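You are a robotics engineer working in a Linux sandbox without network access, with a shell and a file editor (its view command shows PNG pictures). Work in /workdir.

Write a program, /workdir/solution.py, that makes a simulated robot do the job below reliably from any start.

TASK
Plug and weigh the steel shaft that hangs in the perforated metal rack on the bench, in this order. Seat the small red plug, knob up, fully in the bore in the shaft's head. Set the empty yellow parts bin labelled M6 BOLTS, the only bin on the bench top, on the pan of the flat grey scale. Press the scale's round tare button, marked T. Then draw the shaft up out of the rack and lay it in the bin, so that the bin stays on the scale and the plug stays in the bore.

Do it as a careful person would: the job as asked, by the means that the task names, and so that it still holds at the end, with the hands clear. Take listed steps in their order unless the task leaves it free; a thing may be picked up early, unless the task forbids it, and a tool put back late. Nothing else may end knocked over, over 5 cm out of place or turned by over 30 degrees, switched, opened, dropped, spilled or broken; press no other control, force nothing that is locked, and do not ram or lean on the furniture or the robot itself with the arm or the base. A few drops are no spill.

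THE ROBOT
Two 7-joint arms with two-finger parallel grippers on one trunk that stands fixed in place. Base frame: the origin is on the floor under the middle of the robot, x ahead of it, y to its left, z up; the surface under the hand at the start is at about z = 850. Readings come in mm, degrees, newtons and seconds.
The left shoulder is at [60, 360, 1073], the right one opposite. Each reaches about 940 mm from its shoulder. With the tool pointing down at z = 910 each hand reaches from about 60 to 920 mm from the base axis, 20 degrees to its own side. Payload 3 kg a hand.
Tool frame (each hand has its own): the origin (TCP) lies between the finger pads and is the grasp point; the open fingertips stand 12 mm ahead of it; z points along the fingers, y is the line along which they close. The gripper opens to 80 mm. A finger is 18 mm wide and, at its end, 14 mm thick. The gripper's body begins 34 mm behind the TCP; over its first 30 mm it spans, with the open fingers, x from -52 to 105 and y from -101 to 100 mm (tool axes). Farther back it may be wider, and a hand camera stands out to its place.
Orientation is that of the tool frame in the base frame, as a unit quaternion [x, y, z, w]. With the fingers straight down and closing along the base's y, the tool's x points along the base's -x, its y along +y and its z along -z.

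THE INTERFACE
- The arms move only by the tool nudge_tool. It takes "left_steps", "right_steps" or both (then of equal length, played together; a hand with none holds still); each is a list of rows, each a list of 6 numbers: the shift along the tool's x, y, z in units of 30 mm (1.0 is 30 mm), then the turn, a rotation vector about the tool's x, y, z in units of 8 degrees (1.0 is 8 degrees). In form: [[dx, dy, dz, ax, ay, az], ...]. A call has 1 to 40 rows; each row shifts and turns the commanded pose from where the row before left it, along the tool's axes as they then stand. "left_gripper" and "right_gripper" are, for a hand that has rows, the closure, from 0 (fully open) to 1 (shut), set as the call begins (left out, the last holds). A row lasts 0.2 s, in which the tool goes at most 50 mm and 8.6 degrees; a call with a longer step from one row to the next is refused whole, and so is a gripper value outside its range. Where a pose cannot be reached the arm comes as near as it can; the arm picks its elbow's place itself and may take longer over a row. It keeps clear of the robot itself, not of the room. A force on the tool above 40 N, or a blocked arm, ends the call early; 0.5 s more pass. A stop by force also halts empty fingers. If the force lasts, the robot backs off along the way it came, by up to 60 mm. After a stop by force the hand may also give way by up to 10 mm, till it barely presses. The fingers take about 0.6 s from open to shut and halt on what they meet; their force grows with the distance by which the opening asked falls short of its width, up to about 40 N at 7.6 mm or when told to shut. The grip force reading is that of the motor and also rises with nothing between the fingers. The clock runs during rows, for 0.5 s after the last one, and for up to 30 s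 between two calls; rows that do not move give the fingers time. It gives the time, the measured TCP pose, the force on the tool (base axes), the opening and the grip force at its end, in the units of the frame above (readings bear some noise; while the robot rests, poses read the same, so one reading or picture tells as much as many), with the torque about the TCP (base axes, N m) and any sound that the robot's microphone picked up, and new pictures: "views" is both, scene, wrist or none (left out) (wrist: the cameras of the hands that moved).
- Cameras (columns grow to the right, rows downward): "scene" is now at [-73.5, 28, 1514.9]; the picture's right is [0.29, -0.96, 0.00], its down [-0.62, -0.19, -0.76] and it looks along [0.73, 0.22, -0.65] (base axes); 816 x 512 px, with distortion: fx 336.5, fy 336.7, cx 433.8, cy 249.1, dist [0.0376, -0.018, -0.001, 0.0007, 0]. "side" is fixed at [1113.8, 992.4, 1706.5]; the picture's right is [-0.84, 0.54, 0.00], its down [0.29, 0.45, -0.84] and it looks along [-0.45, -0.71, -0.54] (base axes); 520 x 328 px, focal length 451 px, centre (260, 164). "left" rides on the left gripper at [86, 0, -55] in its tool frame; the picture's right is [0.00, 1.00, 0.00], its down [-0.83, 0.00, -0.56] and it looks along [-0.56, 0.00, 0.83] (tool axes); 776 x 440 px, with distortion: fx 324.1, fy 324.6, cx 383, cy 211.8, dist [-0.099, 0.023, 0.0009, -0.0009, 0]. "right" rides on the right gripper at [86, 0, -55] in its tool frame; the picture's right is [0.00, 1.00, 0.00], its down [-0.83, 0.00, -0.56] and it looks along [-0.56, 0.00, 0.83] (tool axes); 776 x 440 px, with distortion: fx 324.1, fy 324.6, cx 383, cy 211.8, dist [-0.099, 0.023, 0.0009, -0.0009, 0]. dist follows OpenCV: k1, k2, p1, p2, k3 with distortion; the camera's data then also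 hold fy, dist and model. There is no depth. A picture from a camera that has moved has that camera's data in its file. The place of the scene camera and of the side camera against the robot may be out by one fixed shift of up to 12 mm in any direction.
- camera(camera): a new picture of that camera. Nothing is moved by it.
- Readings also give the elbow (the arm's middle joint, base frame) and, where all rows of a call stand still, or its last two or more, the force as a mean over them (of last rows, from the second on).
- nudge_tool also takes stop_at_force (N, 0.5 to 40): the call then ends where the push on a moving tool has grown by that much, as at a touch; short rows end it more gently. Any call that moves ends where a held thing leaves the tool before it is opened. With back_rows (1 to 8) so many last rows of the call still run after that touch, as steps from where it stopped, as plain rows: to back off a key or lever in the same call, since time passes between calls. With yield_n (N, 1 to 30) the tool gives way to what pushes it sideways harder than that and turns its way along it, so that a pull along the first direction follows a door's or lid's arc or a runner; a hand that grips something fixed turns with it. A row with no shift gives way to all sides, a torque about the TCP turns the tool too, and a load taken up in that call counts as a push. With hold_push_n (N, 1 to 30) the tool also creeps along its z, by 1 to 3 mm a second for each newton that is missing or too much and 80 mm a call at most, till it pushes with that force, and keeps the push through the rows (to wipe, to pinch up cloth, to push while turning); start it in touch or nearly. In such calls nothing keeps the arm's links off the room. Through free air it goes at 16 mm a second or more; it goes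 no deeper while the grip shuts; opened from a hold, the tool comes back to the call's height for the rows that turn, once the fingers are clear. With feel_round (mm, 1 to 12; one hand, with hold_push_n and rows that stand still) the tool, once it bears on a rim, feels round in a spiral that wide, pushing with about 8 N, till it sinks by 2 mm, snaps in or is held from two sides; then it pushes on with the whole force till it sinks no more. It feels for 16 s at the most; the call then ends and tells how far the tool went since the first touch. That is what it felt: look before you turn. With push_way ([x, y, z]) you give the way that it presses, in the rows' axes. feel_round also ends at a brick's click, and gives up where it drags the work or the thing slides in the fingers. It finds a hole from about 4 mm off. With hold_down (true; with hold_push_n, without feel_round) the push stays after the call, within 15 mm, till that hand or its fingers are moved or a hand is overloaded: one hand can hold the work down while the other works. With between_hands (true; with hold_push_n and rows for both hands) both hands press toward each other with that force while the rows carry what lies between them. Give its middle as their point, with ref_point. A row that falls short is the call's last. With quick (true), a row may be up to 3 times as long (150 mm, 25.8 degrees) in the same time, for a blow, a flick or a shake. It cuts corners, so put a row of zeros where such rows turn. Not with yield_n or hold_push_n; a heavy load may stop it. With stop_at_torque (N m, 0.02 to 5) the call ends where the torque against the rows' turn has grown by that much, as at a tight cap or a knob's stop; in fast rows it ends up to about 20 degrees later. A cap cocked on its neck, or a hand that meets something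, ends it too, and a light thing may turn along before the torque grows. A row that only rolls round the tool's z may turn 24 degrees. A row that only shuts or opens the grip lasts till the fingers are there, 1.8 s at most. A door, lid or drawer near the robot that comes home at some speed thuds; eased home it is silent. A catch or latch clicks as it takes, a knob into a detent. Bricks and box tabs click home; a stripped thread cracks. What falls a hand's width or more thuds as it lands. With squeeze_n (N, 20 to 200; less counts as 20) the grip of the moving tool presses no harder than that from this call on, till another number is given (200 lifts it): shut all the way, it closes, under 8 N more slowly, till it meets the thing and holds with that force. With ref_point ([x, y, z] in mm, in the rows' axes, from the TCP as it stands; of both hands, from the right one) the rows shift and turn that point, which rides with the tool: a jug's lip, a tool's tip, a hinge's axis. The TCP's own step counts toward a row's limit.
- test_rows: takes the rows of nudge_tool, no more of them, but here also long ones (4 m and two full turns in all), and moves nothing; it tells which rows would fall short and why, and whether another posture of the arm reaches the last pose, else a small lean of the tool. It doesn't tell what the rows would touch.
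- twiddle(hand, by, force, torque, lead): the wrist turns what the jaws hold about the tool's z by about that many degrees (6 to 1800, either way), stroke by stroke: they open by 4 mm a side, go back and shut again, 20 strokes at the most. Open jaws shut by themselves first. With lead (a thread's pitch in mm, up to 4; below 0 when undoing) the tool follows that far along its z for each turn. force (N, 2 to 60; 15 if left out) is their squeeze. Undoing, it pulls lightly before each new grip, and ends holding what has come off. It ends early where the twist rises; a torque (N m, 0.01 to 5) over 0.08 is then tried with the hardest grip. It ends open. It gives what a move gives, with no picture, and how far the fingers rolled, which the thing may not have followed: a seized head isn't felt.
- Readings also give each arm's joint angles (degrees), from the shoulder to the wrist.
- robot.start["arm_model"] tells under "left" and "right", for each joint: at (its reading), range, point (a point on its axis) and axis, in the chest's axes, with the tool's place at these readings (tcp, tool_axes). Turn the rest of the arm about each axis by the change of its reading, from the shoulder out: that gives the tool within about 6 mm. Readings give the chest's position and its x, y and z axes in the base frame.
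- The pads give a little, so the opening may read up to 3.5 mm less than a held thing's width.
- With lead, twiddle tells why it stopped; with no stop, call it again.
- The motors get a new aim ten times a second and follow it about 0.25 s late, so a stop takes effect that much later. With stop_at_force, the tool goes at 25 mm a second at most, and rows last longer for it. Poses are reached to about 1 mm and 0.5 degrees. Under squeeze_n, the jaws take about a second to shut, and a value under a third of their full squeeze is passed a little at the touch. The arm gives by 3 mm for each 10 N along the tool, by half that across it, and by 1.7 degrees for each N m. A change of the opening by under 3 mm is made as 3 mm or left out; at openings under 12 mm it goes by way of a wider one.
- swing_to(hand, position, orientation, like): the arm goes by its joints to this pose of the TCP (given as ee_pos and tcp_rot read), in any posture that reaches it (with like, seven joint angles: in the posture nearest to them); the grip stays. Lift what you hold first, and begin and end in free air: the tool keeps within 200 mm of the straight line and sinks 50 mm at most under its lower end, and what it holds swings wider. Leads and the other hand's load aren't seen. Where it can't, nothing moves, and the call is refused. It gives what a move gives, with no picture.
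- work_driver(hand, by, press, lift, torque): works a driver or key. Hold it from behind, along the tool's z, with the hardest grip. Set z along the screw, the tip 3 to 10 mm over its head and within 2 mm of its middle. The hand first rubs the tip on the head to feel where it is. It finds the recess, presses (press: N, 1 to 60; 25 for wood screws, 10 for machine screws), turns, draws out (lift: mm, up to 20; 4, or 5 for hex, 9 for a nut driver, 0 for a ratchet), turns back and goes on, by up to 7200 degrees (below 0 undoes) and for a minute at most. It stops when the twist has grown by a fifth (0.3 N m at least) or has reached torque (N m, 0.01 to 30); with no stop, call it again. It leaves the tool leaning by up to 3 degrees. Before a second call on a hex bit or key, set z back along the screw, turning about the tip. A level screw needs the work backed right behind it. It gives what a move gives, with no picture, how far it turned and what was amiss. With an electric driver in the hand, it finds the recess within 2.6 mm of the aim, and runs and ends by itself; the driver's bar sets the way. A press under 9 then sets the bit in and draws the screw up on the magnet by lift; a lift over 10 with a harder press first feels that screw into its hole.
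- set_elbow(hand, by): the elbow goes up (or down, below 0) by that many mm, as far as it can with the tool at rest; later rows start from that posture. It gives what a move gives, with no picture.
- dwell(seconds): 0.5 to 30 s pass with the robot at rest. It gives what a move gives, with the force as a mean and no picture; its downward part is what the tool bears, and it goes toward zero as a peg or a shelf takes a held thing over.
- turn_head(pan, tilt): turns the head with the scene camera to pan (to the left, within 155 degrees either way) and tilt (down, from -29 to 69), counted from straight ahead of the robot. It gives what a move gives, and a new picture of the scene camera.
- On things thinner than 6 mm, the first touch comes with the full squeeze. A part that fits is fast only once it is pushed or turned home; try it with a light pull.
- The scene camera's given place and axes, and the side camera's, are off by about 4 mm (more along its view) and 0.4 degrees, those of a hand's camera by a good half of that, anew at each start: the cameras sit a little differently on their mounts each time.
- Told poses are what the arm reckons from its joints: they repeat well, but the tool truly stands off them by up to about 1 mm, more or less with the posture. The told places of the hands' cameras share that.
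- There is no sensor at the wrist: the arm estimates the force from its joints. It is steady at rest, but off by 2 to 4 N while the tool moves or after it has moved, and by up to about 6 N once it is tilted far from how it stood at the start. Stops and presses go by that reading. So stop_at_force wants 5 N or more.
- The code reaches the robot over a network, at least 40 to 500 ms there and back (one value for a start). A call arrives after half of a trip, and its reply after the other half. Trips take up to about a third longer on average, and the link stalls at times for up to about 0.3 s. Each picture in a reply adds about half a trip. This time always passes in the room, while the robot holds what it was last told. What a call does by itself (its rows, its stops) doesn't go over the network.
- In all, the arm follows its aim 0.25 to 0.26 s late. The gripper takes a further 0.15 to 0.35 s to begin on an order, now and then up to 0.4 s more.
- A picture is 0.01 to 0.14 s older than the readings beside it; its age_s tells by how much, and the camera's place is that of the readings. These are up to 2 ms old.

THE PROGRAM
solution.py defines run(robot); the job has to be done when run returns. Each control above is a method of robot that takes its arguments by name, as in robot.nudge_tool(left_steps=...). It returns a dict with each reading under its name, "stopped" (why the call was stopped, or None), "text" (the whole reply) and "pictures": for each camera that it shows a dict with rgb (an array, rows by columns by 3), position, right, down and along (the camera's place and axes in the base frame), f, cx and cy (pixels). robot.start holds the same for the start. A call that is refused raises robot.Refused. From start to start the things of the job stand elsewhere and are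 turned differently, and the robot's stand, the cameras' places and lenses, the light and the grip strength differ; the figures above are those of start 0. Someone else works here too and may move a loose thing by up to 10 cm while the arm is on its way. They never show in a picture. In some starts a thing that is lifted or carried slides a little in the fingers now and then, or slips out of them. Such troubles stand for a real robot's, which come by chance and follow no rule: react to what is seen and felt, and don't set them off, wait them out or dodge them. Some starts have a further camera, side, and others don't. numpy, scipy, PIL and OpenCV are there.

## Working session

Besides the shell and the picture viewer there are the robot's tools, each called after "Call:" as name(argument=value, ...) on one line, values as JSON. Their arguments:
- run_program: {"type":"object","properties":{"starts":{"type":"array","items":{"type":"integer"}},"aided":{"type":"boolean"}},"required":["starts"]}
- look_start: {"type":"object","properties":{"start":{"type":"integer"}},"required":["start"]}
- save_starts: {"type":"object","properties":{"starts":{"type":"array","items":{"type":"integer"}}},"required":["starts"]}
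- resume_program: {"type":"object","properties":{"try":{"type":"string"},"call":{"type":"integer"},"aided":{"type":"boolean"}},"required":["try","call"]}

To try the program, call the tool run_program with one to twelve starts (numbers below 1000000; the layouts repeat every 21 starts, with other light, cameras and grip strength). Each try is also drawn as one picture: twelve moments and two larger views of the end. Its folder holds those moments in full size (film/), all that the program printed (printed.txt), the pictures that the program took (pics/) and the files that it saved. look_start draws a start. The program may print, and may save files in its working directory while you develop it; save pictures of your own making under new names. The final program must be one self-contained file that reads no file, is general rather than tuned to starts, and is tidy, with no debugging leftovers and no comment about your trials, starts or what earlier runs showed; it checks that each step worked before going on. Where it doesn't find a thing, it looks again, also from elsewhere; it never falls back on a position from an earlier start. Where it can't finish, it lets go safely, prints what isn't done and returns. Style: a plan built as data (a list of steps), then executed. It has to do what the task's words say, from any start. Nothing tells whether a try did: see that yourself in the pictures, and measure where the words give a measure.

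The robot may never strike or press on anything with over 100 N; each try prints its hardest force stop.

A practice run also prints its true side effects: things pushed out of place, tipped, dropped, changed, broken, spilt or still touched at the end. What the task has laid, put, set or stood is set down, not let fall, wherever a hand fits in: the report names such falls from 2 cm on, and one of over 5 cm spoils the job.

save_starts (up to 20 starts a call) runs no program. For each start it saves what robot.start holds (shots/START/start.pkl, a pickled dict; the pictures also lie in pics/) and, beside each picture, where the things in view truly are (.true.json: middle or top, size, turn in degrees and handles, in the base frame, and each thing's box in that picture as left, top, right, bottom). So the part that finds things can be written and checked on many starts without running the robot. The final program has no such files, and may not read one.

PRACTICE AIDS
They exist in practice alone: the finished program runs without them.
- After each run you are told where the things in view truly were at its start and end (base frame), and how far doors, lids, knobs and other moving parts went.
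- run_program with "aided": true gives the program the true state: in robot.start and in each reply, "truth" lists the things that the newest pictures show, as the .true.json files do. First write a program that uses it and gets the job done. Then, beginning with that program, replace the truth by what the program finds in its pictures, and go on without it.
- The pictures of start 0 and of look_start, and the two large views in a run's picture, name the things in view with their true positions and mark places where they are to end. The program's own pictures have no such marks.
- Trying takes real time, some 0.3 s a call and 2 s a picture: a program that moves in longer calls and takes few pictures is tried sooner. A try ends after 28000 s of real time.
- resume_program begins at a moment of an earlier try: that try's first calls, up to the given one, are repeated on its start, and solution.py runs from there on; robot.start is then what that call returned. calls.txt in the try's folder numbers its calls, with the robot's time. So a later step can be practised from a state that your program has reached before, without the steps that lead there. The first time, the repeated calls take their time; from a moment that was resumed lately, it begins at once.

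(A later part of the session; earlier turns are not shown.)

```bash
cd /workdir && cat src/1_head.py src/2_vision.py
```

```text
"""Plug a steel shaft, tare a bin on the scale and lay the shaft in that bin.

All lengths are in mm and all angles in degrees, in the robot's base frame.
"""
import itertools
import math
from collections import namedtuple
from contextlib import suppress
from functools import partial

import cv2
import numpy as np
from scipy import ndimage
from scipy.optimize import least_squares
from scipy.spatial.transform import Rotation

# ---------------------------------------------------------------- dimensions

BENCH = 850.0                   # height of the bench top
STRIP = 275.0                   # depth of the free bench in front of the rack

RACK_TOP = BENCH + 140
RACK_HALF = np.array([180.0, 260.0])
RACK_HOLES = np.array([[83.3 * (i - 1.5), 80.0 * (j - 2.5), 0.0]
                       for i in range(4) for j in range(6)])
HOLE_RADIUS = 22.0

HEAD_TOP = RACK_TOP + 48        # top of the hanging shaft
HEAD_RADIUS = 22.0
BORE_RADIUS = 14.0
SHAFT_LENGTH = 180.0
TIP_RADIUS = 8.5

# Sections of the plug from its foot up: (from, to, radius).
STEM, FLANGE, KNOB = (0, 16.5, 13), (16.5, 19.5, 17), (19.5, 34, 6.2)
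PLUG_WAIST = 18.0               # the middle of the flange
ON_STEM, ON_KNOB = 76.0, 126.5  # how far a plug leans when it lies on its side
IN_MOUTH = 35.0                 # how far it leans when it has caught in the bore's mouth
CAUGHT_AT = 9.5                 # where its axis then crosses the bore's

BIN_LONG, BIN_WIDE, BIN_HIGH = 243.0, 150.0, 87.0
LIP_HIGH, LIP_LONG, WALL = 57.0, 52.0, 3.0

PAN_TOP = BENCH + 18
SCALE_HALF = np.array([110.0, 85.0])
DISPLAY_HALF = np.array([12.0, 30.0])
# In the scale's frame: origin in the middle of the pan, x away from the display.
SCALE_MIDDLE = np.array([-18.0, 0.0, 0.0])
DISPLAY_AT = np.array([-104.0, 0.0, 0.0])
BUTTON_AT = np.array([-104.0, -55.0, 3.0])
BIN_AT = np.array([10.0, 0.0, 0.0])             # leaves the hand room at the button

CAMERA_AT = np.array([86.0, 0.0, -55.0])        # in the tool frame
CAMERA_ALONG = np.array([-0.56, 0.0, 0.83])
HEIGHT_DOUBT = 18.0                             # of a height told by a thing's size in one picture
OPENING = 80.0
SIDE = {"left": 1, "right": -1}

# ------------------------------------------------------------------ geometry

X, Y, Z = np.eye(3)


class Pose(namedtuple("Pose", "at axes")):
    """A position and a rotation matrix."""

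    def place(self, local):
        return self.at + np.asarray(local, float) @ self.axes.T

    def local(self, points):
        return (np.asarray(points, float) - self.at) @ self.axes

    def shifted(self, by):
        return Pose(self.at + by, self.axes)

    def then(self, inner):
        """The pose of something that stands at `inner` in this frame."""
        return Pose(self.place(inner.at), self.axes @ inner.axes)

    def inverse(self):
        return Pose(-self.at @ self.axes, self.axes.T)

    @property
    def yaw(self):
        return wrap(heading(self.axes[:, 1]) - 90)

    @property
    def lean(self):
        return math.degrees(math.acos(np.clip(self.axes[2, 2], -1, 1)))


def turn(axis, angle):
    return cv2.Rodrigues(np.asarray(axis, float) * math.radians(angle))[0]


def turn_between(first, second):
    """Rotation vector, in degrees and in the first frame, that leads to the second."""
    return Rotation.from_matrix(first.T @ second).as_rotvec(degrees=True)


def heading(vector):
    return math.degrees(math.atan2(vector[1], vector[0]))


def wrap(angle):
    return (angle + 180) % 360 - 180


def length(vector):
    return float(np.linalg.norm(vector))


def apart(first, second):
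    """How far two poses are from each other, with each degree counted as a millimetre."""
    return length(first.at - second.at) + length(turn_between(first.axes, second.axes))


def close_to(pose, goal, limits):
    """Whether a level pose is off from a goal by less than the limits: along the goal's x, its y, and in yaw."""
    return (abs(np.r_[goal.local(pose.at)[:2], wrap(pose.yaw - goal.yaw)]) < limits).all()


def level(x, y, z, yaw=0.0):
    return Pose(np.array([x, y, z], float), turn(Z, yaw))


def pointing(azimuth, tilt, spin=0):
    """Tool axes with the fingers leaning from straight down toward an azimuth.

    With spin 0 the camera is on the low side of the hand, with 180 on top."""
    return turn(Z, azimuth) @ turn(Y, 180 - tilt) @ turn(Z, spin)


def looking_at(point, axes, distance):
    """The tool pose at which the hand's camera has a point in the middle of its view."""
    return Pose(point - axes @ (CAMERA_AT + CAMERA_ALONG * distance), axes)


def between(first, second, step, swing):
    """Evenly spaced poses after the first one, up to the second."""
    spin = turn_between(first.axes, second.axes)
    count = max(1, math.ceil(length(second.at - first.at) / step), math.ceil(length(spin) / swing))
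    return [Pose(first.at + (second.at - first.at) * k / count, first.axes @ turn(spin, k / count))
            for k in range(1, count + 1)]


def along(way, step, swing):
    """The poses of a way, with others put in so that no step is too long."""
    return way[:1] + [pose for first, second in zip(way, way[1:])
                      for pose in between(first, second, step, swing)]


def round_solid(low, high, radius):
    angles = np.linspace(0, 2 * math.pi, 32, endpoint=False)
    ring = np.c_[np.cos(angles), np.sin(angles), np.zeros(32)]
    return np.r_[ring * radius + Z * low, ring * radius + Z * high]


PLUG_SOLIDS = [round_solid(*section) for section in (FLANGE, KNOB, STEM)]
SHUT_FINGERS = [np.array(list(itertools.product((-9, 9), (5.5 * side, 20 * side), (-10, 12)))) for side in (-1, 1)]
# The bin's frame: origin in the middle of its underside, x toward the low lip.
BIN_SOLID = np.array([[x, side * BIN_WIDE / 2, z] for side in (-1, 1) for x, z in (
    (-BIN_LONG / 2, 0), (-BIN_LONG / 2, BIN_HIGH), (BIN_LONG / 2 - LIP_LONG, BIN_HIGH),
    (BIN_LONG / 2, LIP_HIGH), (BIN_LONG / 2, 0))])


# -------------------------------------------------------------------- vision

Blob = namedtuple("Blob", "middle area rim")
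Fit = namedtuple("Fit", "pose share")


class Picture:
    """A white-balanced picture with the camera that took it."""

    def __init__(self, data):
        rgb = np.asarray(data["rgb"], np.float32)
        sample = rgb[::4, ::4].reshape(-1, 3) + 1
        bright = sample.max(1)
        grey = sample[(sample.min(1) > 0.7 * bright) & (bright > 50) & (bright < 240)]
        cast = np.median(grey / grey[:, 1:2], axis=0) if len(grey) > 200 else np.ones(3)
        self.rgb = (rgb / cast).astype(np.float32)
        self.size = np.array(rgb.shape[1::-1])
        u, _, vt = np.linalg.svd(np.array([data["right"], data["down"], data["along"]], float).T)
        self.pose = Pose(np.array(data["position"], float), u @ vt)
        self.f = data["f"]
        self.lens = np.array([[self.f, 0, data["cx"]], [0, data.get("fy", self.f), data["cy"]], [0, 0, 1]])
        self.dist = np.array(data.get("dist", np.zeros(5)), float)
        self.field = length(self.flat([[0, 0]])) * 1.15

    def flat(self, pixels):
        """Pixels as points on the undistorted image plane at unit distance."""
        pixels = np.asarray(pixels, float).reshape(-1, 1, 2)
        return cv2.undistortPointsIter(pixels, self.lens, self.dist, None, None, (3, 30, 1e-9))[:, 0]

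    def project(self, points):
        local = self.pose.local(points)
        return local[..., :2] / np.maximum(local[..., 2:], 1.0)

    def pixels(self, points):
        x, y = np.moveaxis(self.project(points), -1, 0)
        k1, k2, p1, p2, k3 = self.dist
        square = x * x + y * y
        stretch = 1 + square * (k1 + square * (k2 + square * k3))
        bent = np.stack([x * stretch + 2 * p1 * x * y + p2 * (square + 2 * x * x),
                         y * stretch + 2 * p2 * x * y + p1 * (square + 2 * y * y)], -1)
        return np.where(square[..., None] < self.field ** 2, bent * np.diag(self.lens)[:2] + self.lens[:2, 2], -99)

    def shows(self, points):
        pixels = self.pixels(points)
        return ((pixels > 3) & (pixels < self.size - 4)).all(-1)

    def on_level(self, pixels, z):
        """Where the rays through these pixels meet a level plane."""
        flat = self.flat(pixels)
        rays = np.c_[flat, np.ones(len(flat))] @ self.pose.axes.T
        return self.pose.at + rays * ((z - self.pose.at[2]) / np.minimum(rays[:, 2:], -1e-3))

    def grain(self, point):
        """The width of a pixel at a point."""
        return max(self.pose.local(point)[2], 1.0) / self.f

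    def from_above(self, frame, half, cell):
        """The plane of a frame as a map: its colours, and the point of each cell."""
        x, y = np.meshgrid(*(np.arange(-round(h / cell), round(h / cell) + 1) * cell for h in half), indexing="ij")
        points = frame.place(np.stack([x, y, 0 * x], -1))
        blur = 0.5 * cell / self.grain(frame.at)
        source = cv2.GaussianBlur(self.rgb, (0, 0), blur) if blur > 0.6 else self.rgb
        columns, rows = cv2.split(self.pixels(points).astype(np.float32))
        return cv2.remap(source, columns, rows, cv2.INTER_LINEAR, borderMode=cv2.BORDER_REPLICATE), points

    def blobs(self, mask, least):
        """The patches of a mask, largest first, each with its rim away from the picture's border."""
        found = []
        fine = cv2.resize(mask.astype(np.uint8), None, fx=2, fy=2, interpolation=cv2.INTER_NEAREST)
        for contour in cv2.findContours(fine, cv2.RETR_EXTERNAL, cv2.CHAIN_APPROX_NONE)[0]:
            moments = cv2.moments(contour)
            if moments["m00"] >= 4 * least:
                rim = contour[::max(1, len(contour) // 240), 0] / 2 - 0.25
                middle = np.array([moments["m10"], moments["m01"]]) / moments["m00"] / 2 - 0.25
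                found.append(Blob(middle, moments["m00"] / 4, rim[((rim > 1) & (rim < self.size - 2)).all(1)]))
        return sorted((blob for blob in found if len(blob.rim) > 7), key=lambda blob: -blob.area)

    def red_blobs(self):
        r, g, b = cv2.split(cv2.GaussianBlur(self.rgb, (0, 0), 0.6))
        excess = (r - g - 6) * (g - b < 0.17 * r)       # holds up in glare
        ratio = excess / (r + g + 1)                    # holds up in shade
        count, patches = cv2.connectedComponents(np.uint8(ratio > 0.12))
        usual_excess, usual_ratio = (np.asarray(ndimage.median(measure, patches, range(count)))[patches]
                                     for measure in (excess, ratio))
        return self.blobs((usual_ratio > 0.2) & ((excess > 0.55 * usual_excess) | (ratio > 0.55 * usual_ratio)), 15)

    def yellow_blobs(self):
        r, g, b = cv2.split(cv2.GaussianBlur(self.rgb, (0, 0), 0.6))
        mask = (g - b > 0.3 * (g + b) + 6) & (g > 0.55 * r) & (g < 1.05 * r)
        return self.blobs(cv2.morphologyEx(mask.astype(np.uint8), cv2.MORPH_OPEN, np.ones((3, 3))), 400)

    def outside(self, flat, solids):
        """How many pixels each image point lies outside the outline of some convex solids."""
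        distances = []
        for solid in solids:
            corners = self.project(solid)
            hull = corners[cv2.convexHull(corners.astype(np.float32), returnPoints=False)[:, 0]]
            edges = np.roll(hull, -1, 0) - hull
            normals = edges[:, ::-1] * [1, -1] / (np.linalg.norm(edges, axis=1, keepdims=True) + 1e-12)
            distances.append((flat @ normals.T - (hull * normals).sum(1)).max(1))
        return np.min(distances, 0) * self.f

    def fit(self, rim, solids, posed, guess, doubt):
        """Move solids till their outline follows a rim, of which a part may be an occluder's edge.

        `posed` makes a pose of the unknowns, which start at `guess` and may be off by `doubt`."""
        flat, doubt = self.flat(rim), np.asarray(doubt, float)

        def errors(change):
            pose = posed(*(guess + change * doubt))
            return self.outside(flat, [pose.place(solid) for solid in solids])

        def costs(change, slack):
            off = errors(change)
            soft = np.where(off > 0, 2 * slack, slack)
            return np.r_[np.sign(off) * soft * np.sqrt(np.log1p((off / soft) ** 2)), 2 * change]

        change = np.zeros(len(doubt))
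        for slack in (10.0, 3.0, 1.0):
            change = least_squares(costs, change, args=(slack,), method="lm", max_nfev=120, xtol=1e-3, ftol=1e-3).x
        return Fit(posed(*(guess + change * doubt)), float(np.mean(np.exp(-(errors(change) / 2) ** 2))))


def best_pose(fits, least):
    best = max(fits, key=lambda fit: fit.share, default=None)
    return best.pose if best and best.share > least else None


def offsets(reach, cell):
    """The place of each cell of a square map against its middle one."""
    count = round(reach / cell)
    return np.stack(np.mgrid[-count:count + 1, -count:count + 1], -1) * cell


def contrast(channel, inside, outside, noise):
    """For each cell of a map, how far a patch there stands out from its surround, against the scatter in both."""
    means, scatter = [], noise ** 2
    for patch in (inside, outside):
        weights = np.float32(patch / patch.sum())
        mean, square = (cv2.filter2D(np.float32(channel ** power), -1, weights) for power in (1, 2))
        means.append(mean)
        scatter = scatter + np.maximum(square - mean ** 2, 0)
    return np.maximum(means[0] - means[1], 0) / np.sqrt(scatter)


def ring_edges(image, radius):
    """For each cell of a map, how well the edges around it follow a circle (radius in cells)."""
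    shade = np.log(image.mean(2) + 20)
    slope = cv2.Sobel(shade, cv2.CV_32F, 1, 0) + 1j * cv2.Sobel(shade, cv2.CV_32F, 0, 1)
    edges = slope ** 2 / (abs(slope) ** 2 + 0.06)
    y, x = np.mgrid[-math.ceil(radius) - 2:math.ceil(radius) + 3, -math.ceil(radius) - 2:math.ceil(radius) + 3]
    weight = np.exp(-(np.hypot(x, y) - radius) ** 2 / 1.5)
    ring = weight * np.exp(2j * np.arctan2(y, x)) / weight.sum()
    return (cv2.filter2D(np.float32(edges.real), -1, np.float32(ring.real))
            + cv2.filter2D(np.float32(edges.imag), -1, np.float32(ring.imag)))


def darker_than_round(image, inner, outer):
    """For each cell of a map, how much darker a disc is there than the ring round it, on every side."""
    shade = np.log(image.mean(2) + 20)
    y, x = np.mgrid[-math.ceil(outer):math.ceil(outer) + 1, -math.ceil(outer):math.ceil(outer) + 1]
    radius = np.hypot(x, y)
    ring = (radius > (inner + outer) / 2) & (radius <= outer)
    patches = [radius <= inner] + [ring & (side > radius / 2) for side in (x, -x, y, -y)]
    disc, *sides = (cv2.filter2D(shade, -1, np.float32(patch / patch.sum())) for patch in patches)
    return np.min(sides, 0) - disc


def find_rack(picture):
    """The rack's top plate, by its lattice of round holes; x leads away from the robot."""
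    cell = 3.0
    image, points = picture.from_above(level(800, 0, RACK_TOP), (600, 900), cell)
    rings = cv2.GaussianBlur(ring_edges(image, HOLE_RADIUS / cell) * picture.shows(points), (0, 0), 0.8)
    rings = np.float32(np.minimum(rings, 0.3))
    fits = []
    for yaw in range(-45, 46):
        holes = np.round((RACK_HOLES @ turn(Z, yaw).T)[:, :2] / cell).astype(int)
        score = sum(np.roll(rings, -hole, (0, 1)) for hole in holes) / len(holes)
        fits.append(Fit(level(*points.reshape(-1, 3)[score.argmax()], yaw), score.max()))
    rack = best_pose(fits, 0.2)
    return rack if rack and picture.shows(rack.place(RACK_HOLES * [1.7, 1.4, 0])).all() else None


def likely_heads(picture, rack):
    """The places above the rack's holes, those first that look most like a bore in a bright head."""
    cell = 2.0
    image, points = picture.from_above(rack.shifted(Z * (HEAD_TOP - RACK_TOP)), RACK_HALF, cell)
    rings = ring_edges(image, BORE_RADIUS / cell) + ring_edges(image, HEAD_RADIUS / cell)
    score = darker_than_round(image, 10 / cell, HEAD_RADIUS / cell) * np.maximum(rings, 0.02)
    places = rack.place(RACK_HOLES + Z * (HEAD_TOP - RACK_TOP))
    return sorted(places, key=lambda place: -score[np.linalg.norm(points - place, axis=-1) < 10].max())


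def find_bore(picture, near, within):
    """The middle of the dark bore in the shaft's bright head, from a close view."""
    image, points = picture.from_above(level(*near[:2], HEAD_TOP - 1), (within + 25, within + 25), 1.0)
    shade, radius = image.mean(2), np.linalg.norm(offsets(20, 1.0), axis=-1)
    score = contrast(-np.log(shade + 20), abs(radius - 11) < 1.5, abs(radius - 17) < 2, 0.15)
    score *= picture.shows(points) & (np.linalg.norm(points - near, axis=-1) < within)
    cell = np.array(np.unravel_index(score.argmax(), score.shape))
    rays, radii = round_solid(0, 0, 1)[:32, :2], np.arange(10, 18, 0.1)
    profiles = ndimage.map_coordinates(shade, np.moveaxis(cell + rays[:, None] * radii[:, None], -1, 0))
    rim = rays * radii[np.gradient(profiles, axis=1).argmax(1), None]
    circle = least_squares(lambda c: np.linalg.norm(rim - c[:2], axis=1) - c[2], [0, 0, BORE_RADIUS],
                           loss="cauchy", f_scale=0.4)
    if score.max() < 1.8 or abs(circle.x[2] - BORE_RADIUS) > 1.5 or np.median(abs(circle.fun)) > 0.65:
        return None
    return level(*(points[tuple(cell)][:2] + circle.x[:2]), HEAD_TOP)


def find_scale(picture, area, half, least):
    """The scale, by its pale green display and the dark button beside it, in a part of the bench."""
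    cell = float(np.clip(0.7 * picture.grain(area.at), 1.0, 2.0))
    image, points = picture.from_above(level(*area.at[:2], PAN_TOP + 1, area.yaw), half, cell)
    r, g, b = cv2.split(cv2.GaussianBlur(image, (0, 0), 1 / cell))
    greenness = (g - np.maximum(r, b)) / (g + 10)
    grid = offsets(45, cell)
    radius = np.linalg.norm(grid, axis=-1)
    dark = contrast(-np.log(g + 20), abs(radius - 6.5) < 2, abs(radius - 14) < 2.5, 0.05) * picture.shows(points)
    best, display, button = least, None, None
    for yaw in range(-60, 61, 4):
        depth = (DISPLAY_HALF - abs(grid @ turn(Z, yaw)[:2, :2])).min(-1)
        panel = contrast(greenness, depth > 1, abs(depth + 4.5) < 2.5, 0.01)
        offset = turn(Z, yaw) @ (BUTTON_AT - DISPLAY_AT)
        score = panel * np.roll(dark, -np.round(offset[:2] / cell).astype(int), (0, 1))
        if score.max() > best:
            best, spot = score.max(), points.reshape(-1, 3)[score.argmax()]
            display, button = (points.reshape(-1, 3)[(sign * (np.linalg.norm(points - near, axis=-1) < 7)).argmax()]
                               for sign, near in ((panel, spot), (dark, spot + area.axes @ offset)))
    if display is None:
        return None
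    axes = turn(Z, heading(display - button) - 90)
    return Pose(np.r_[(button - axes @ BUTTON_AT)[:2], PAN_TOP], axes)


def text_width(picture, scale):
    """How wide the writing on the scale's display is; None if the display is out of sight."""
    image, points = picture.from_above(Pose(scale.place(DISPLAY_AT), scale.axes), DISPLAY_HALF - 3, 0.5)
    shade = cv2.GaussianBlur(image.mean(2), (0, 0), 1.0)
    inked = np.flatnonzero((shade < 0.68 * np.percentile(shade, 70)).sum(0) > 3)
    return (inked[-1] - inked[0]) * 0.5 if len(inked) and picture.shows(points).all() else None


def convex_part(rim):
    """A rim without the bays that things in front cut into it."""
    hull = cv2.convexHull(np.float32(rim))
    return rim[[cv2.pointPolygonTest(hull, point.tolist(), True) < 2.5 for point in rim]]


def find_bin(picture, floor, known=None):
    """The bin standing anywhere in the picture; `floor` gives the height of what lies under a point.

    Where both ends could be the lip, it is taken to point the way it was known to."""
    fits = []
    for blob in picture.yellow_blobs()[:3]:
        middle, rim = picture.on_level(blob.middle, BENCH + BIN_HIGH / 2)[0], convex_part(blob.rim)
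        if 0.5 < blob.area * picture.grain(middle) ** 2 / (BIN_LONG * BIN_WIDE) < 2.5:
            fits += [picture.fit(rim, [BIN_SOLID], level, [*middle[:2], floor(middle), yaw], [60, 60, 1, 60])
                     for yaw in range(0, 360, 45)]
    if known:
        fits = [Fit(pose, share + 0.03 * pose.axes[:, 0] @ known.axes[:, 0]) for pose, share in fits]
    pose = best_pose(fits, 0.65)
    return pose and level(*pose.at[:2], floor(pose.at), pose.yaw)


def refit_bin(picture, known):
    """The bin near where it was, from a view that may show only a part of it."""
    pose = best_pose([picture.fit(convex_part(blob.rim), [BIN_SOLID], level, [*known.at, known.yaw], [10, 10, 1, 5])
                      for blob in picture.yellow_blobs()[:1]], 0.4)
    return pose and level(*pose.at[:2], known.at[2], pose.yaw)


def resting_plug(x, y, z, yaw, lean):
    """A plug on a surface, with the middle of its flange over x, y and its knob leaning toward yaw."""
    axes = turn(Z, yaw) @ turn(Y, lean)
    lowest = min((solid @ axes[2]).min() for solid in PLUG_SOLIDS)
    return Pose(np.r_[[x, y] - PLUG_WAIST * axes[:2, 2], z - lowest], axes)


def caught_plug(x, y, z, yaw, lean):
    """A plug with an edge of its stem in a bore whose mouth is at x, y, z, and its knob leaning toward yaw."""
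    axes = turn(turn(Z, yaw) @ Y, lean)
    return Pose(np.array([x, y, z + 6]) - CAUGHT_AT * axes[:, 2], axes)


def red_blobs_near(picture, point, within, areas=(300, 1700)):
    """The red patches of about the plug's size that are seen in line with a point, nearest first."""
    grain = picture.grain(point)
    found = [(length(picture.flat(blob.middle)[0] - picture.project(point)) * picture.f * grain, blob)
             for blob in picture.red_blobs() if areas[0] < blob.area * grain ** 2 < areas[1]]
    return [blob for distance, blob in sorted(found, key=lambda pair: pair[0]) if distance < within]


def find_loose_plug(picture, near, within, floor):
    """The plug, standing or lying, from a close view; `floor` gives the height of what lies under a point."""
    for blob in red_blobs_near(picture, near + 17 * Z, within):
        z = floor(picture.on_level(blob.middle, near[2] + 17)[0])
        x, y, _ = picture.on_level(blob.middle, z + 17)[0]
        standing = picture.fit(blob.rim, PLUG_SOLIDS, level, [x, y, z, 0], [10, 10, 2, 1])
        lying = (picture.fit(blob.rim, PLUG_SOLIDS, partial(resting_plug, lean=lean), [x, y, z, yaw], [10, 10, 2, 60])
                 for lean in (ON_STEM, ON_KNOB) for yaw in range(0, 360, 60))
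        pose = standing.pose if standing.share > 0.85 else best_pose([standing, *lying], 0.55)
        rested = pose and resting_plug(*pose.place(PLUG_WAIST * Z)[:2], z, pose.yaw, pose.lean)
        if rested and abs(rested.at[2] - pose.at[2]) < 25:
            return rested
    return None


def find_plug_on_shaft(picture, bore):
    """The plug at the bore: seated with its stem out of sight or, if they fit clearly better, on the rim or askew."""
    seat, fits = bore - STEM[1] * Z, []
    for blob in red_blobs_near(picture, bore, 25):
        pose, share = picture.fit(blob.rim, PLUG_SOLIDS[:2], level, [*seat, 0], [5, 5, 2, 1])
        if abs(pose.at[2] - seat[2]) < HEIGHT_DOUBT and length((pose.at - seat)[:2]) < 8:
            fits.append(Fit(level(*pose.at[:2], seat[2]), share + 0.04))
        pose, share = picture.fit(blob.rim, PLUG_SOLIDS, level, [*bore, 0], [5, 5, 2, 1])
        if abs(pose.at[2] - bore[2]) < HEIGHT_DOUBT:
            fits.append(Fit(level(*pose.at[:2], bore[2]), share))
        for yaw in range(0, 360, 90):
            pose, share = picture.fit(blob.rim, PLUG_SOLIDS, caught_plug, [*bore, yaw, IN_MOUTH], [1.5, 1.5, 2, 60, 4])
            mouth = pose.place(CAUGHT_AT * Z)[:2]
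            if abs(pose.lean - IN_MOUTH) < 15 and length(mouth - bore[:2]) < 6:
                fits.append(Fit(caught_plug(*mouth, bore[2], heading(pose.axes[:, 2]), pose.lean), share))
    return best_pose(fits, 0.64)


def shows_laid_plug(picture, bin_pose):
    """Whether, seen from above, just the knob and the edge of the flange show near the bin's lip."""
    for blob in picture.red_blobs():
        point = picture.on_level(blob.middle, bin_pose.at[2] + WALL + HEAD_RADIUS)[0]
        x, y, _ = bin_pose.local(point)
        if 70 < x < BIN_LONG / 2 and abs(y) < BIN_WIDE / 2 and 60 < blob.area * picture.grain(point) ** 2 < 450:
            return True
    return False


def find_held_plug(picture, tool, hold):
    """The plug between the fingers, where `hold` is the tool's pose in its frame as it was gripped."""
    def posed(x, y, z, pitch):
        return tool.then(Pose(np.zeros(3), turn(Y, pitch))).then(hold.inverse()).shifted([x, y, z])

    fingers = [tool.place(finger) for finger in SHUT_FINGERS]
    rims = [blob.rim[picture.outside(picture.flat(blob.rim), fingers) > 6]
            for blob in red_blobs_near(picture, posed(0, 0, 0, 0).place(Z * PLUG_WAIST), 25)]
    return best_pose([picture.fit(rim, PLUG_SOLIDS, posed, np.zeros(4), [4, 4, 0.5, 1.5])
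                      for rim in rims if len(rim) > 20], 0.4)
```

```bash
cd /workdir && cat src/3_motion.py
```

```text
# ------------------------------------------------------------ reach and room

Block = namedtuple("Block", "pose half padding", defaults=[0])
Option = namedtuple("Option", "hand way cost choice")
Route = namedtuple("Route", "hand way choice joints score")

# The hand as balls in the tool frame: x, y, z, radius.
HAND_BALLS = np.array([[x, y, -34, 0] for x in (-30, 30) for y in np.linspace(-101, 101, 9)]
                      + [[0, y, -66, 32] for y in np.linspace(-72, 72, 5)]
                      + [[-42, 0, -60, 14], [-42, 0, -80, 14], [92, 0, -62, 24], [58, 0, -80, 12],
                         [0, 0, -125, 50], [0, 0, -175, 55], [0, 0, -235, 55]], float)
FINGER_BALLS = np.array([[0, y, 0, 16] for y in (-47, 0, 47)], float)
LINK_RADIUS = 72.0
MAST_AT = (-165, 0, 50)         # what carries the head, in the chest's frame
STRETCHED = 27.0                # the elbow's angle when the arm is straight


def block(frame, low, high):
    low, high = np.array(low, float), np.array(high, float)
    return Block(Pose(frame.place((low + high) / 2), frame.axes), (high - low) / 2)


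def room_to(blocks, centres, radii):
    """The least gap between some balls and some blocks, for each set of balls."""
    room = np.full(centres.shape[:-2], np.inf)
    for pose, half, padding in blocks:
        beyond = abs(pose.local(centres)) - half
        gaps = np.linalg.norm(np.maximum(beyond, 0), axis=-1) + np.minimum(beyond.max(-1), 0) - radii
        room = np.minimum(room, gaps.min(-1) - padding)
    return room


class Arm:
    """An arm's kinematics, worked out for many postures at once."""

    def __init__(self, start, hand):
        model = start["arm_model"][hand]
        chest = Pose(np.array(start["chest position"], float), np.array(start["chest axes"], float).T)
        self.rest = np.array(model["at"], float)
        self.low, self.high = np.array(model["range"], float).T
        self.low[3] = STRETCHED
        self.points = chest.place(model["point"])
        axes = np.array(model["axis"]) @ chest.axes.T
        self.axes = axes / np.linalg.norm(axes, axis=1, keepdims=True)
        tool_axes = Rotation.from_matrix(np.transpose(model["tool_axes"])).as_matrix()
        self.tool = chest.then(Pose(np.array(model["tcp"]), tool_axes))
        self.side, self.shoulder = SIDE[hand], self.points[0]
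        self.pan_sense = np.sign(self.axes[0, 2])
        self.roll_sense = np.sign(self.axes[6] @ self.tool.axes[:, 2])
        self.column = Block(level(*self.shoulder).shifted(-170 * Z), 170 * Z, 66)
        self.mast = Block(chest.then(level(*MAST_AT)), 450 * Z, 110)
        self.parked_blocks = [self.column._replace(padding=92),
                              Block(level(*self.shoulder).shifted(640 * Z), np.array([150, 150, 0]), 150)]

    def parked(self, azimuth):
        """The posture with the hand raised over the shoulder, which is narrowest toward the azimuth."""
        return np.array([self.pan_sense * azimuth, -45, 0, 80, 0, 87, 0], float)

    def folded(self, azimuth, roll):
        """The posture with the hand drawn in, high and pointing down."""
        return np.array([self.pan_sense * azimuth, -42, 0, 135, 0, 87, roll], float)

    def bearing(self, point):
        return heading(point - self.shoulder)

    def forward(self, joints):
        """Tool positions, tool axes, and a point and a direction for each joint."""
        spin, shift = np.tile(np.eye(3), (len(joints), 1, 1)), np.zeros((len(joints), 3))
        points, axes = [], []
        for point, axis, angle in zip(self.points, self.axes, np.radians(joints - self.rest).T[..., None, None]):
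            points.append(spin @ point + shift)
            axes.append(spin @ axis)
            cross = np.cross(np.eye(3), axis)
            spin = spin @ (np.eye(3) + np.sin(angle) * cross + (1 - np.cos(angle)) * (cross @ cross))
            shift = points[-1] - spin @ point
        return spin @ self.tool.at + shift, spin @ self.tool.axes, np.stack(points, 1), np.stack(axes, 1)

    def pose(self, joints):
        at, axes, _, _ = self.forward(joints[None])
        return Pose(at[0], axes[0])

    def solve(self, joints, at, axes, rounds):
        """The postures that reach these poses with the least motion, and by how much they miss."""
        for _ in range(rounds):
            now_at, now_axes, points, pivots = self.forward(joints)
            error = np.c_[(at - now_at) / 300, np.cross(now_axes, axes, axis=1).sum(2) / 2]
            rates = np.concatenate([np.cross(pivots, now_at[:, None] - points) / 300, pivots], 2)
            damped = rates.swapaxes(1, 2) @ rates + 1e-4 * np.eye(6)
            change = (rates @ np.linalg.solve(damped, error[..., None]))[..., 0]
            change *= 0.4 / np.maximum(abs(change).max(1, keepdims=True), 0.4)
            joints = np.clip(joints + np.degrees(change), self.low, self.high)
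        return joints, np.linalg.norm(at - now_at, axis=1) + 40 * np.linalg.norm(axes - now_axes, axis=(1, 2))

    def postures(self, at, axes, swivel):
        """Elbow-up postures for these poses, with the elbow swung aside by about `swivel`."""
        wrists = at - 200 * axes[..., 2] - self.shoulder
        joints = np.tile([0.0, 5, swivel, 100, 0, 75, 0], (len(at), 1))
        joints[:, 0] = self.pan_sense * np.degrees(np.arctan2(wrists[:, 1], wrists[:, 0])) - swivel
        rest = self.forward(joints)[1].swapaxes(1, 2) @ axes
        roll = np.degrees(np.arctan2(rest[:, 1, 0] - rest[:, 0, 1], rest[:, 0, 0] + rest[:, 1, 1]))
        middle = (self.low[6] + self.high[6]) / 2
        joints[:, 6] = middle + wrap(self.roll_sense * roll - middle)
        return self.solve(joints, at, axes, 14)

    def after(self, joints, way):
        """The posture at the end of a way that begins in this one."""
        for pose in along(way, 70, 14):
            joints = self.solve(joints[None], pose.at[None], pose.axes[None], 4)[0][0]
        return joints

    def links(self, joints):
        """The middles of balls: one for the bulge beside the wrist, then the forearm from the elbow to the wrist."""
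        _, _, points, axes = self.forward(joints)
        elbow, wrist = points[:, 3:4], points[:, 4:5]
        forearm = elbow + (wrist - elbow) * np.linspace(0, 1, 5)[:, None]
        return np.concatenate([wrist - 62 * self.side * axes[:, 5:6], forearm], 1)

    def room(self, joints, blocks, balls=HAND_BALLS):
        """The least gap between the arm and the blocks, its own column or the mast, for each posture."""
        at, axes, _, _ = self.forward(joints)
        centres = at[:, None] + balls[:, :3] @ axes.swapaxes(1, 2)
        return np.minimum(room_to([*blocks, self.column, self.mast], centres, balls[:, 3]),
                          room_to(blocks, self.links(joints), LINK_RADIUS))

    def drawn_in(self, joints):
        """The folded posture that faces the same way as this one."""
        return self.folded(self.bearing((self.links(joints[None])[0, -1] + self.pose(joints).at) / 2), joints[6])

    def detours(self, first, last, blocks):
        """The clearest ways from one posture to another, as lists of postures, the shortest first."""
        here, there = self.drawn_in(first), self.drawn_in(last)
        detours = [[], [(first + last + here + there) / 4], [(first + here) / 2, (last + there) / 2],
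                   [(here + there) / 2], [here], [there], [here, there], [here, self.folded(0, 0), there]]
        lacks = []
        for detour in detours:
            stations = [first, *detour, last]
            trail = np.concatenate([np.linspace(a, b, 25) for a, b in zip(stations, stations[1:])])
            room = self.room(trail, blocks, np.r_[HAND_BALLS, FINGER_BALLS])
            lacks.append(max(min(room[0], room[-1], 40) - 3 - room.min(), 0))
        return [[*detours[k], last] for k in np.argsort(lacks, kind="stable") if lacks[k] < min(lacks) + 15]

    def judge(self, ways, blocks, swivel):
        """For each way the posture to begin it in, and how much it leaves to spare in the joints and in the room."""
        count = max(map(len, ways))
        stations = [[way[min(k, len(way) - 1)] for way in ways] for k in range(count)]
        at, axes = (np.array([[pose[part] for pose in poses] for poses in stations]) for part in (0, 1))
        first, miss = self.postures(at[0], axes[0], swivel)
        joints, spare = first.copy(), np.where(miss < 2, np.inf, -np.inf)
        for k in range(count):
            live = np.flatnonzero(spare > 0)
            if not len(live):
                break
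            after, miss = self.solve(joints[live], at[k, live], axes[k, live], 4)
            limits = np.minimum(after - self.low, self.high - after).min(1)
            jerk = abs(after - joints[live]).max(1)
            spare[live] = np.min([spare[live], limits, 45 - jerk, self.room(after, blocks)], 0)
            spare[live[miss >= 2]] = -1
            joints[live] = after
        return first, spare


# -------------------------------------------------------------------- motion

class Setback(Exception):
    """An attempt that did not come off; `undone` is the act of an earlier step that has to be done again."""

    def __init__(self, reason, undone=None):
        super().__init__(reason)
        self.undone = undone


class Refusal(Setback):
    """A call that the robot would not carry out."""


def rows_through(poses):
    return np.reshape([np.r_[before.local(after.at) / 30, turn_between(before.axes, after.axes) / 8]
                       for before, after in zip(poses, poses[1:])], (-1, 6))


class Body:
    """The robot, moved by poses rather than rows."""

    def __init__(self, robot):
        self.robot = robot
        self.readings = dict(robot.start)
        self.arms = {hand: Arm(robot.start, hand) for hand in SIDE}
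        self.shunned = []           # routes that led to a setback

    def call(self, control, **arguments):
        try:
            reply = getattr(self.robot, control)(**arguments)
        except self.robot.Refused as refusal:
            raise Refusal(f"{control} was refused: {refusal}") from refusal
        self.readings.update(reply)
        return reply

    def pose(self, hand):
        return Pose(np.array(self.readings[f"{hand}_ee_pos"], float),
                    Rotation.from_quat(self.readings[f"{hand}_tcp_rot"]).as_matrix())

    def joints(self, hand):
        return np.array(self.readings[f"{hand}_joint angles"], float)

    def gap(self, hand):
        return self.readings[f"{hand}_finger_gap"]

    def picture(self, camera):
        return Picture(self.call("camera", camera=camera)["pictures"][camera])

    def head_picture(self, pan, tilt):
        return Picture(self.call("turn_head", pan=float(pan), tilt=float(tilt))["pictures"]["scene"])

    def nudge(self, hand, rows, gap=None, **options):
        options[f"{hand}_steps"] = np.asarray(rows, float).tolist()
        if gap is not None:
            options[f"{hand}_gripper"] = 1 - gap / OPENING
        return self.call("nudge_tool", **options)

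    def grip(self, hand, gap):
        self.nudge(hand, np.zeros((5, 6)), gap)
        return self.gap(hand)

    def follow(self, hand, way, step, swing, **options):
        """Take the tool through some poses; the reply of the last call tells whether it was stopped."""
        rows = np.r_[rows_through(along([self.pose(hand), *way], step, swing)), np.zeros((1, 6))]
        for begin in range(0, len(rows), 40):
            reply = self.nudge(hand, rows[begin:begin + 40], **options)
            if reply["stopped"]:
                break
        return reply

    def move(self, hand, way, step=40, swing=8, within=6.0, **options):
        """A move through free air, which has to arrive."""
        for _ in range(3):
            stopped = self.follow(hand, way, step, swing, **options)["stopped"]
            if stopped:
                raise Setback(stopped)
            way = way[-1:]
            miss = apart(self.pose(hand), way[0])
            if miss < within:
                return
        if miss > 6:
            raise Setback(f"the {hand} hand fell short of its aim")

    def feel(self, hand, way, force, step=5):
        """A slow move that ends at a touch, with the reply."""
        return self.follow(hand, way, step, 2, stop_at_force=force)

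    def settle(self, hand, way, force):
        """Lower a load till it rests. The force reading wanders, so a touch is felt for twice."""
        if self.feel(hand, way, force, step=3)["stopped"]:
            self.feel(hand, way[-1:], force, step=2)

    def swing(self, hand, joints):
        """Go to a posture straight through the joints, in parts that keep the tool near a line."""
        arm, now = self.arms[hand], self.joints(hand)
        if abs(joints - now).max() < 1:
            return
        halfway = (now + joints) / 2
        begin, middle, end = arm.pose(now), arm.pose(halfway), arm.pose(joints)
        if length(middle.at - (begin.at + end.at) / 2) > 130 or middle.at[2] < min(begin.at[2], end.at[2]) - 30:
            self.swing(hand, halfway)
        reply = self.call("swing_to", hand=hand, position=end.at.tolist(), like=joints.tolist(),
                          orientation=Rotation.from_matrix(end.axes).as_quat().tolist())
        if reply["stopped"]:
            raise Setback(reply["stopped"])

    def travel(self, hand, joints, blocks):
        """Take an empty hand to a posture round the blocks, by another way where the robot refuses one."""
        for rank in range(6):
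            detours = self.arms[hand].detours(self.joints(hand), joints, blocks)
            with suppress(Refusal):
                for station in detours[rank % len(detours)]:
                    self.swing(hand, station)
                return
        raise Setback(f"the {hand} arm finds no way to its next posture")

    def choose(self, options, blocks, least=4.0):
        """The best of some options, by what it leaves to spare, its cost and how far off it begins."""
        best = None
        for hand, arm in self.arms.items():
            own = [option for option in options if option.hand == hand]
            ways = [along(option.way, 70, 14) for option in own]
            costs = [option.cost + 6 * sum(route.hand == hand and apart(route.way[0], option.way[0]) < 12
                                           for route in self.shunned) for option in own]
            for swivel in (0, 35, -35) if own else ():
                first, spare = arm.judge(ways, blocks + self.arms[other_hand(hand)].parked_blocks, swivel)
                scores = np.minimum(spare, 22) - costs - abs(first - self.joints(hand)).max(1) / 60 - abs(swivel) / 20
                k = np.where(spare > least, scores, -np.inf).argmax()
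                if spare[k] > least and (best is None or scores[k] > best.score):
                    best = Route(hand, own[k].way, own[k].choice, first[k], scores[k])
        return best

    def can_follow(self, hand, way):
        """Whether the robot itself finds a way in reach from where the hand is."""
        rows = rows_through([self.pose(hand), *way])
        return f"{hand} hand would fall short" not in self.call("test_rows", **{f"{hand}_steps": rows[:40].tolist()})


def other_hand(hand):
    return "left" if hand == "right" else "right"
```

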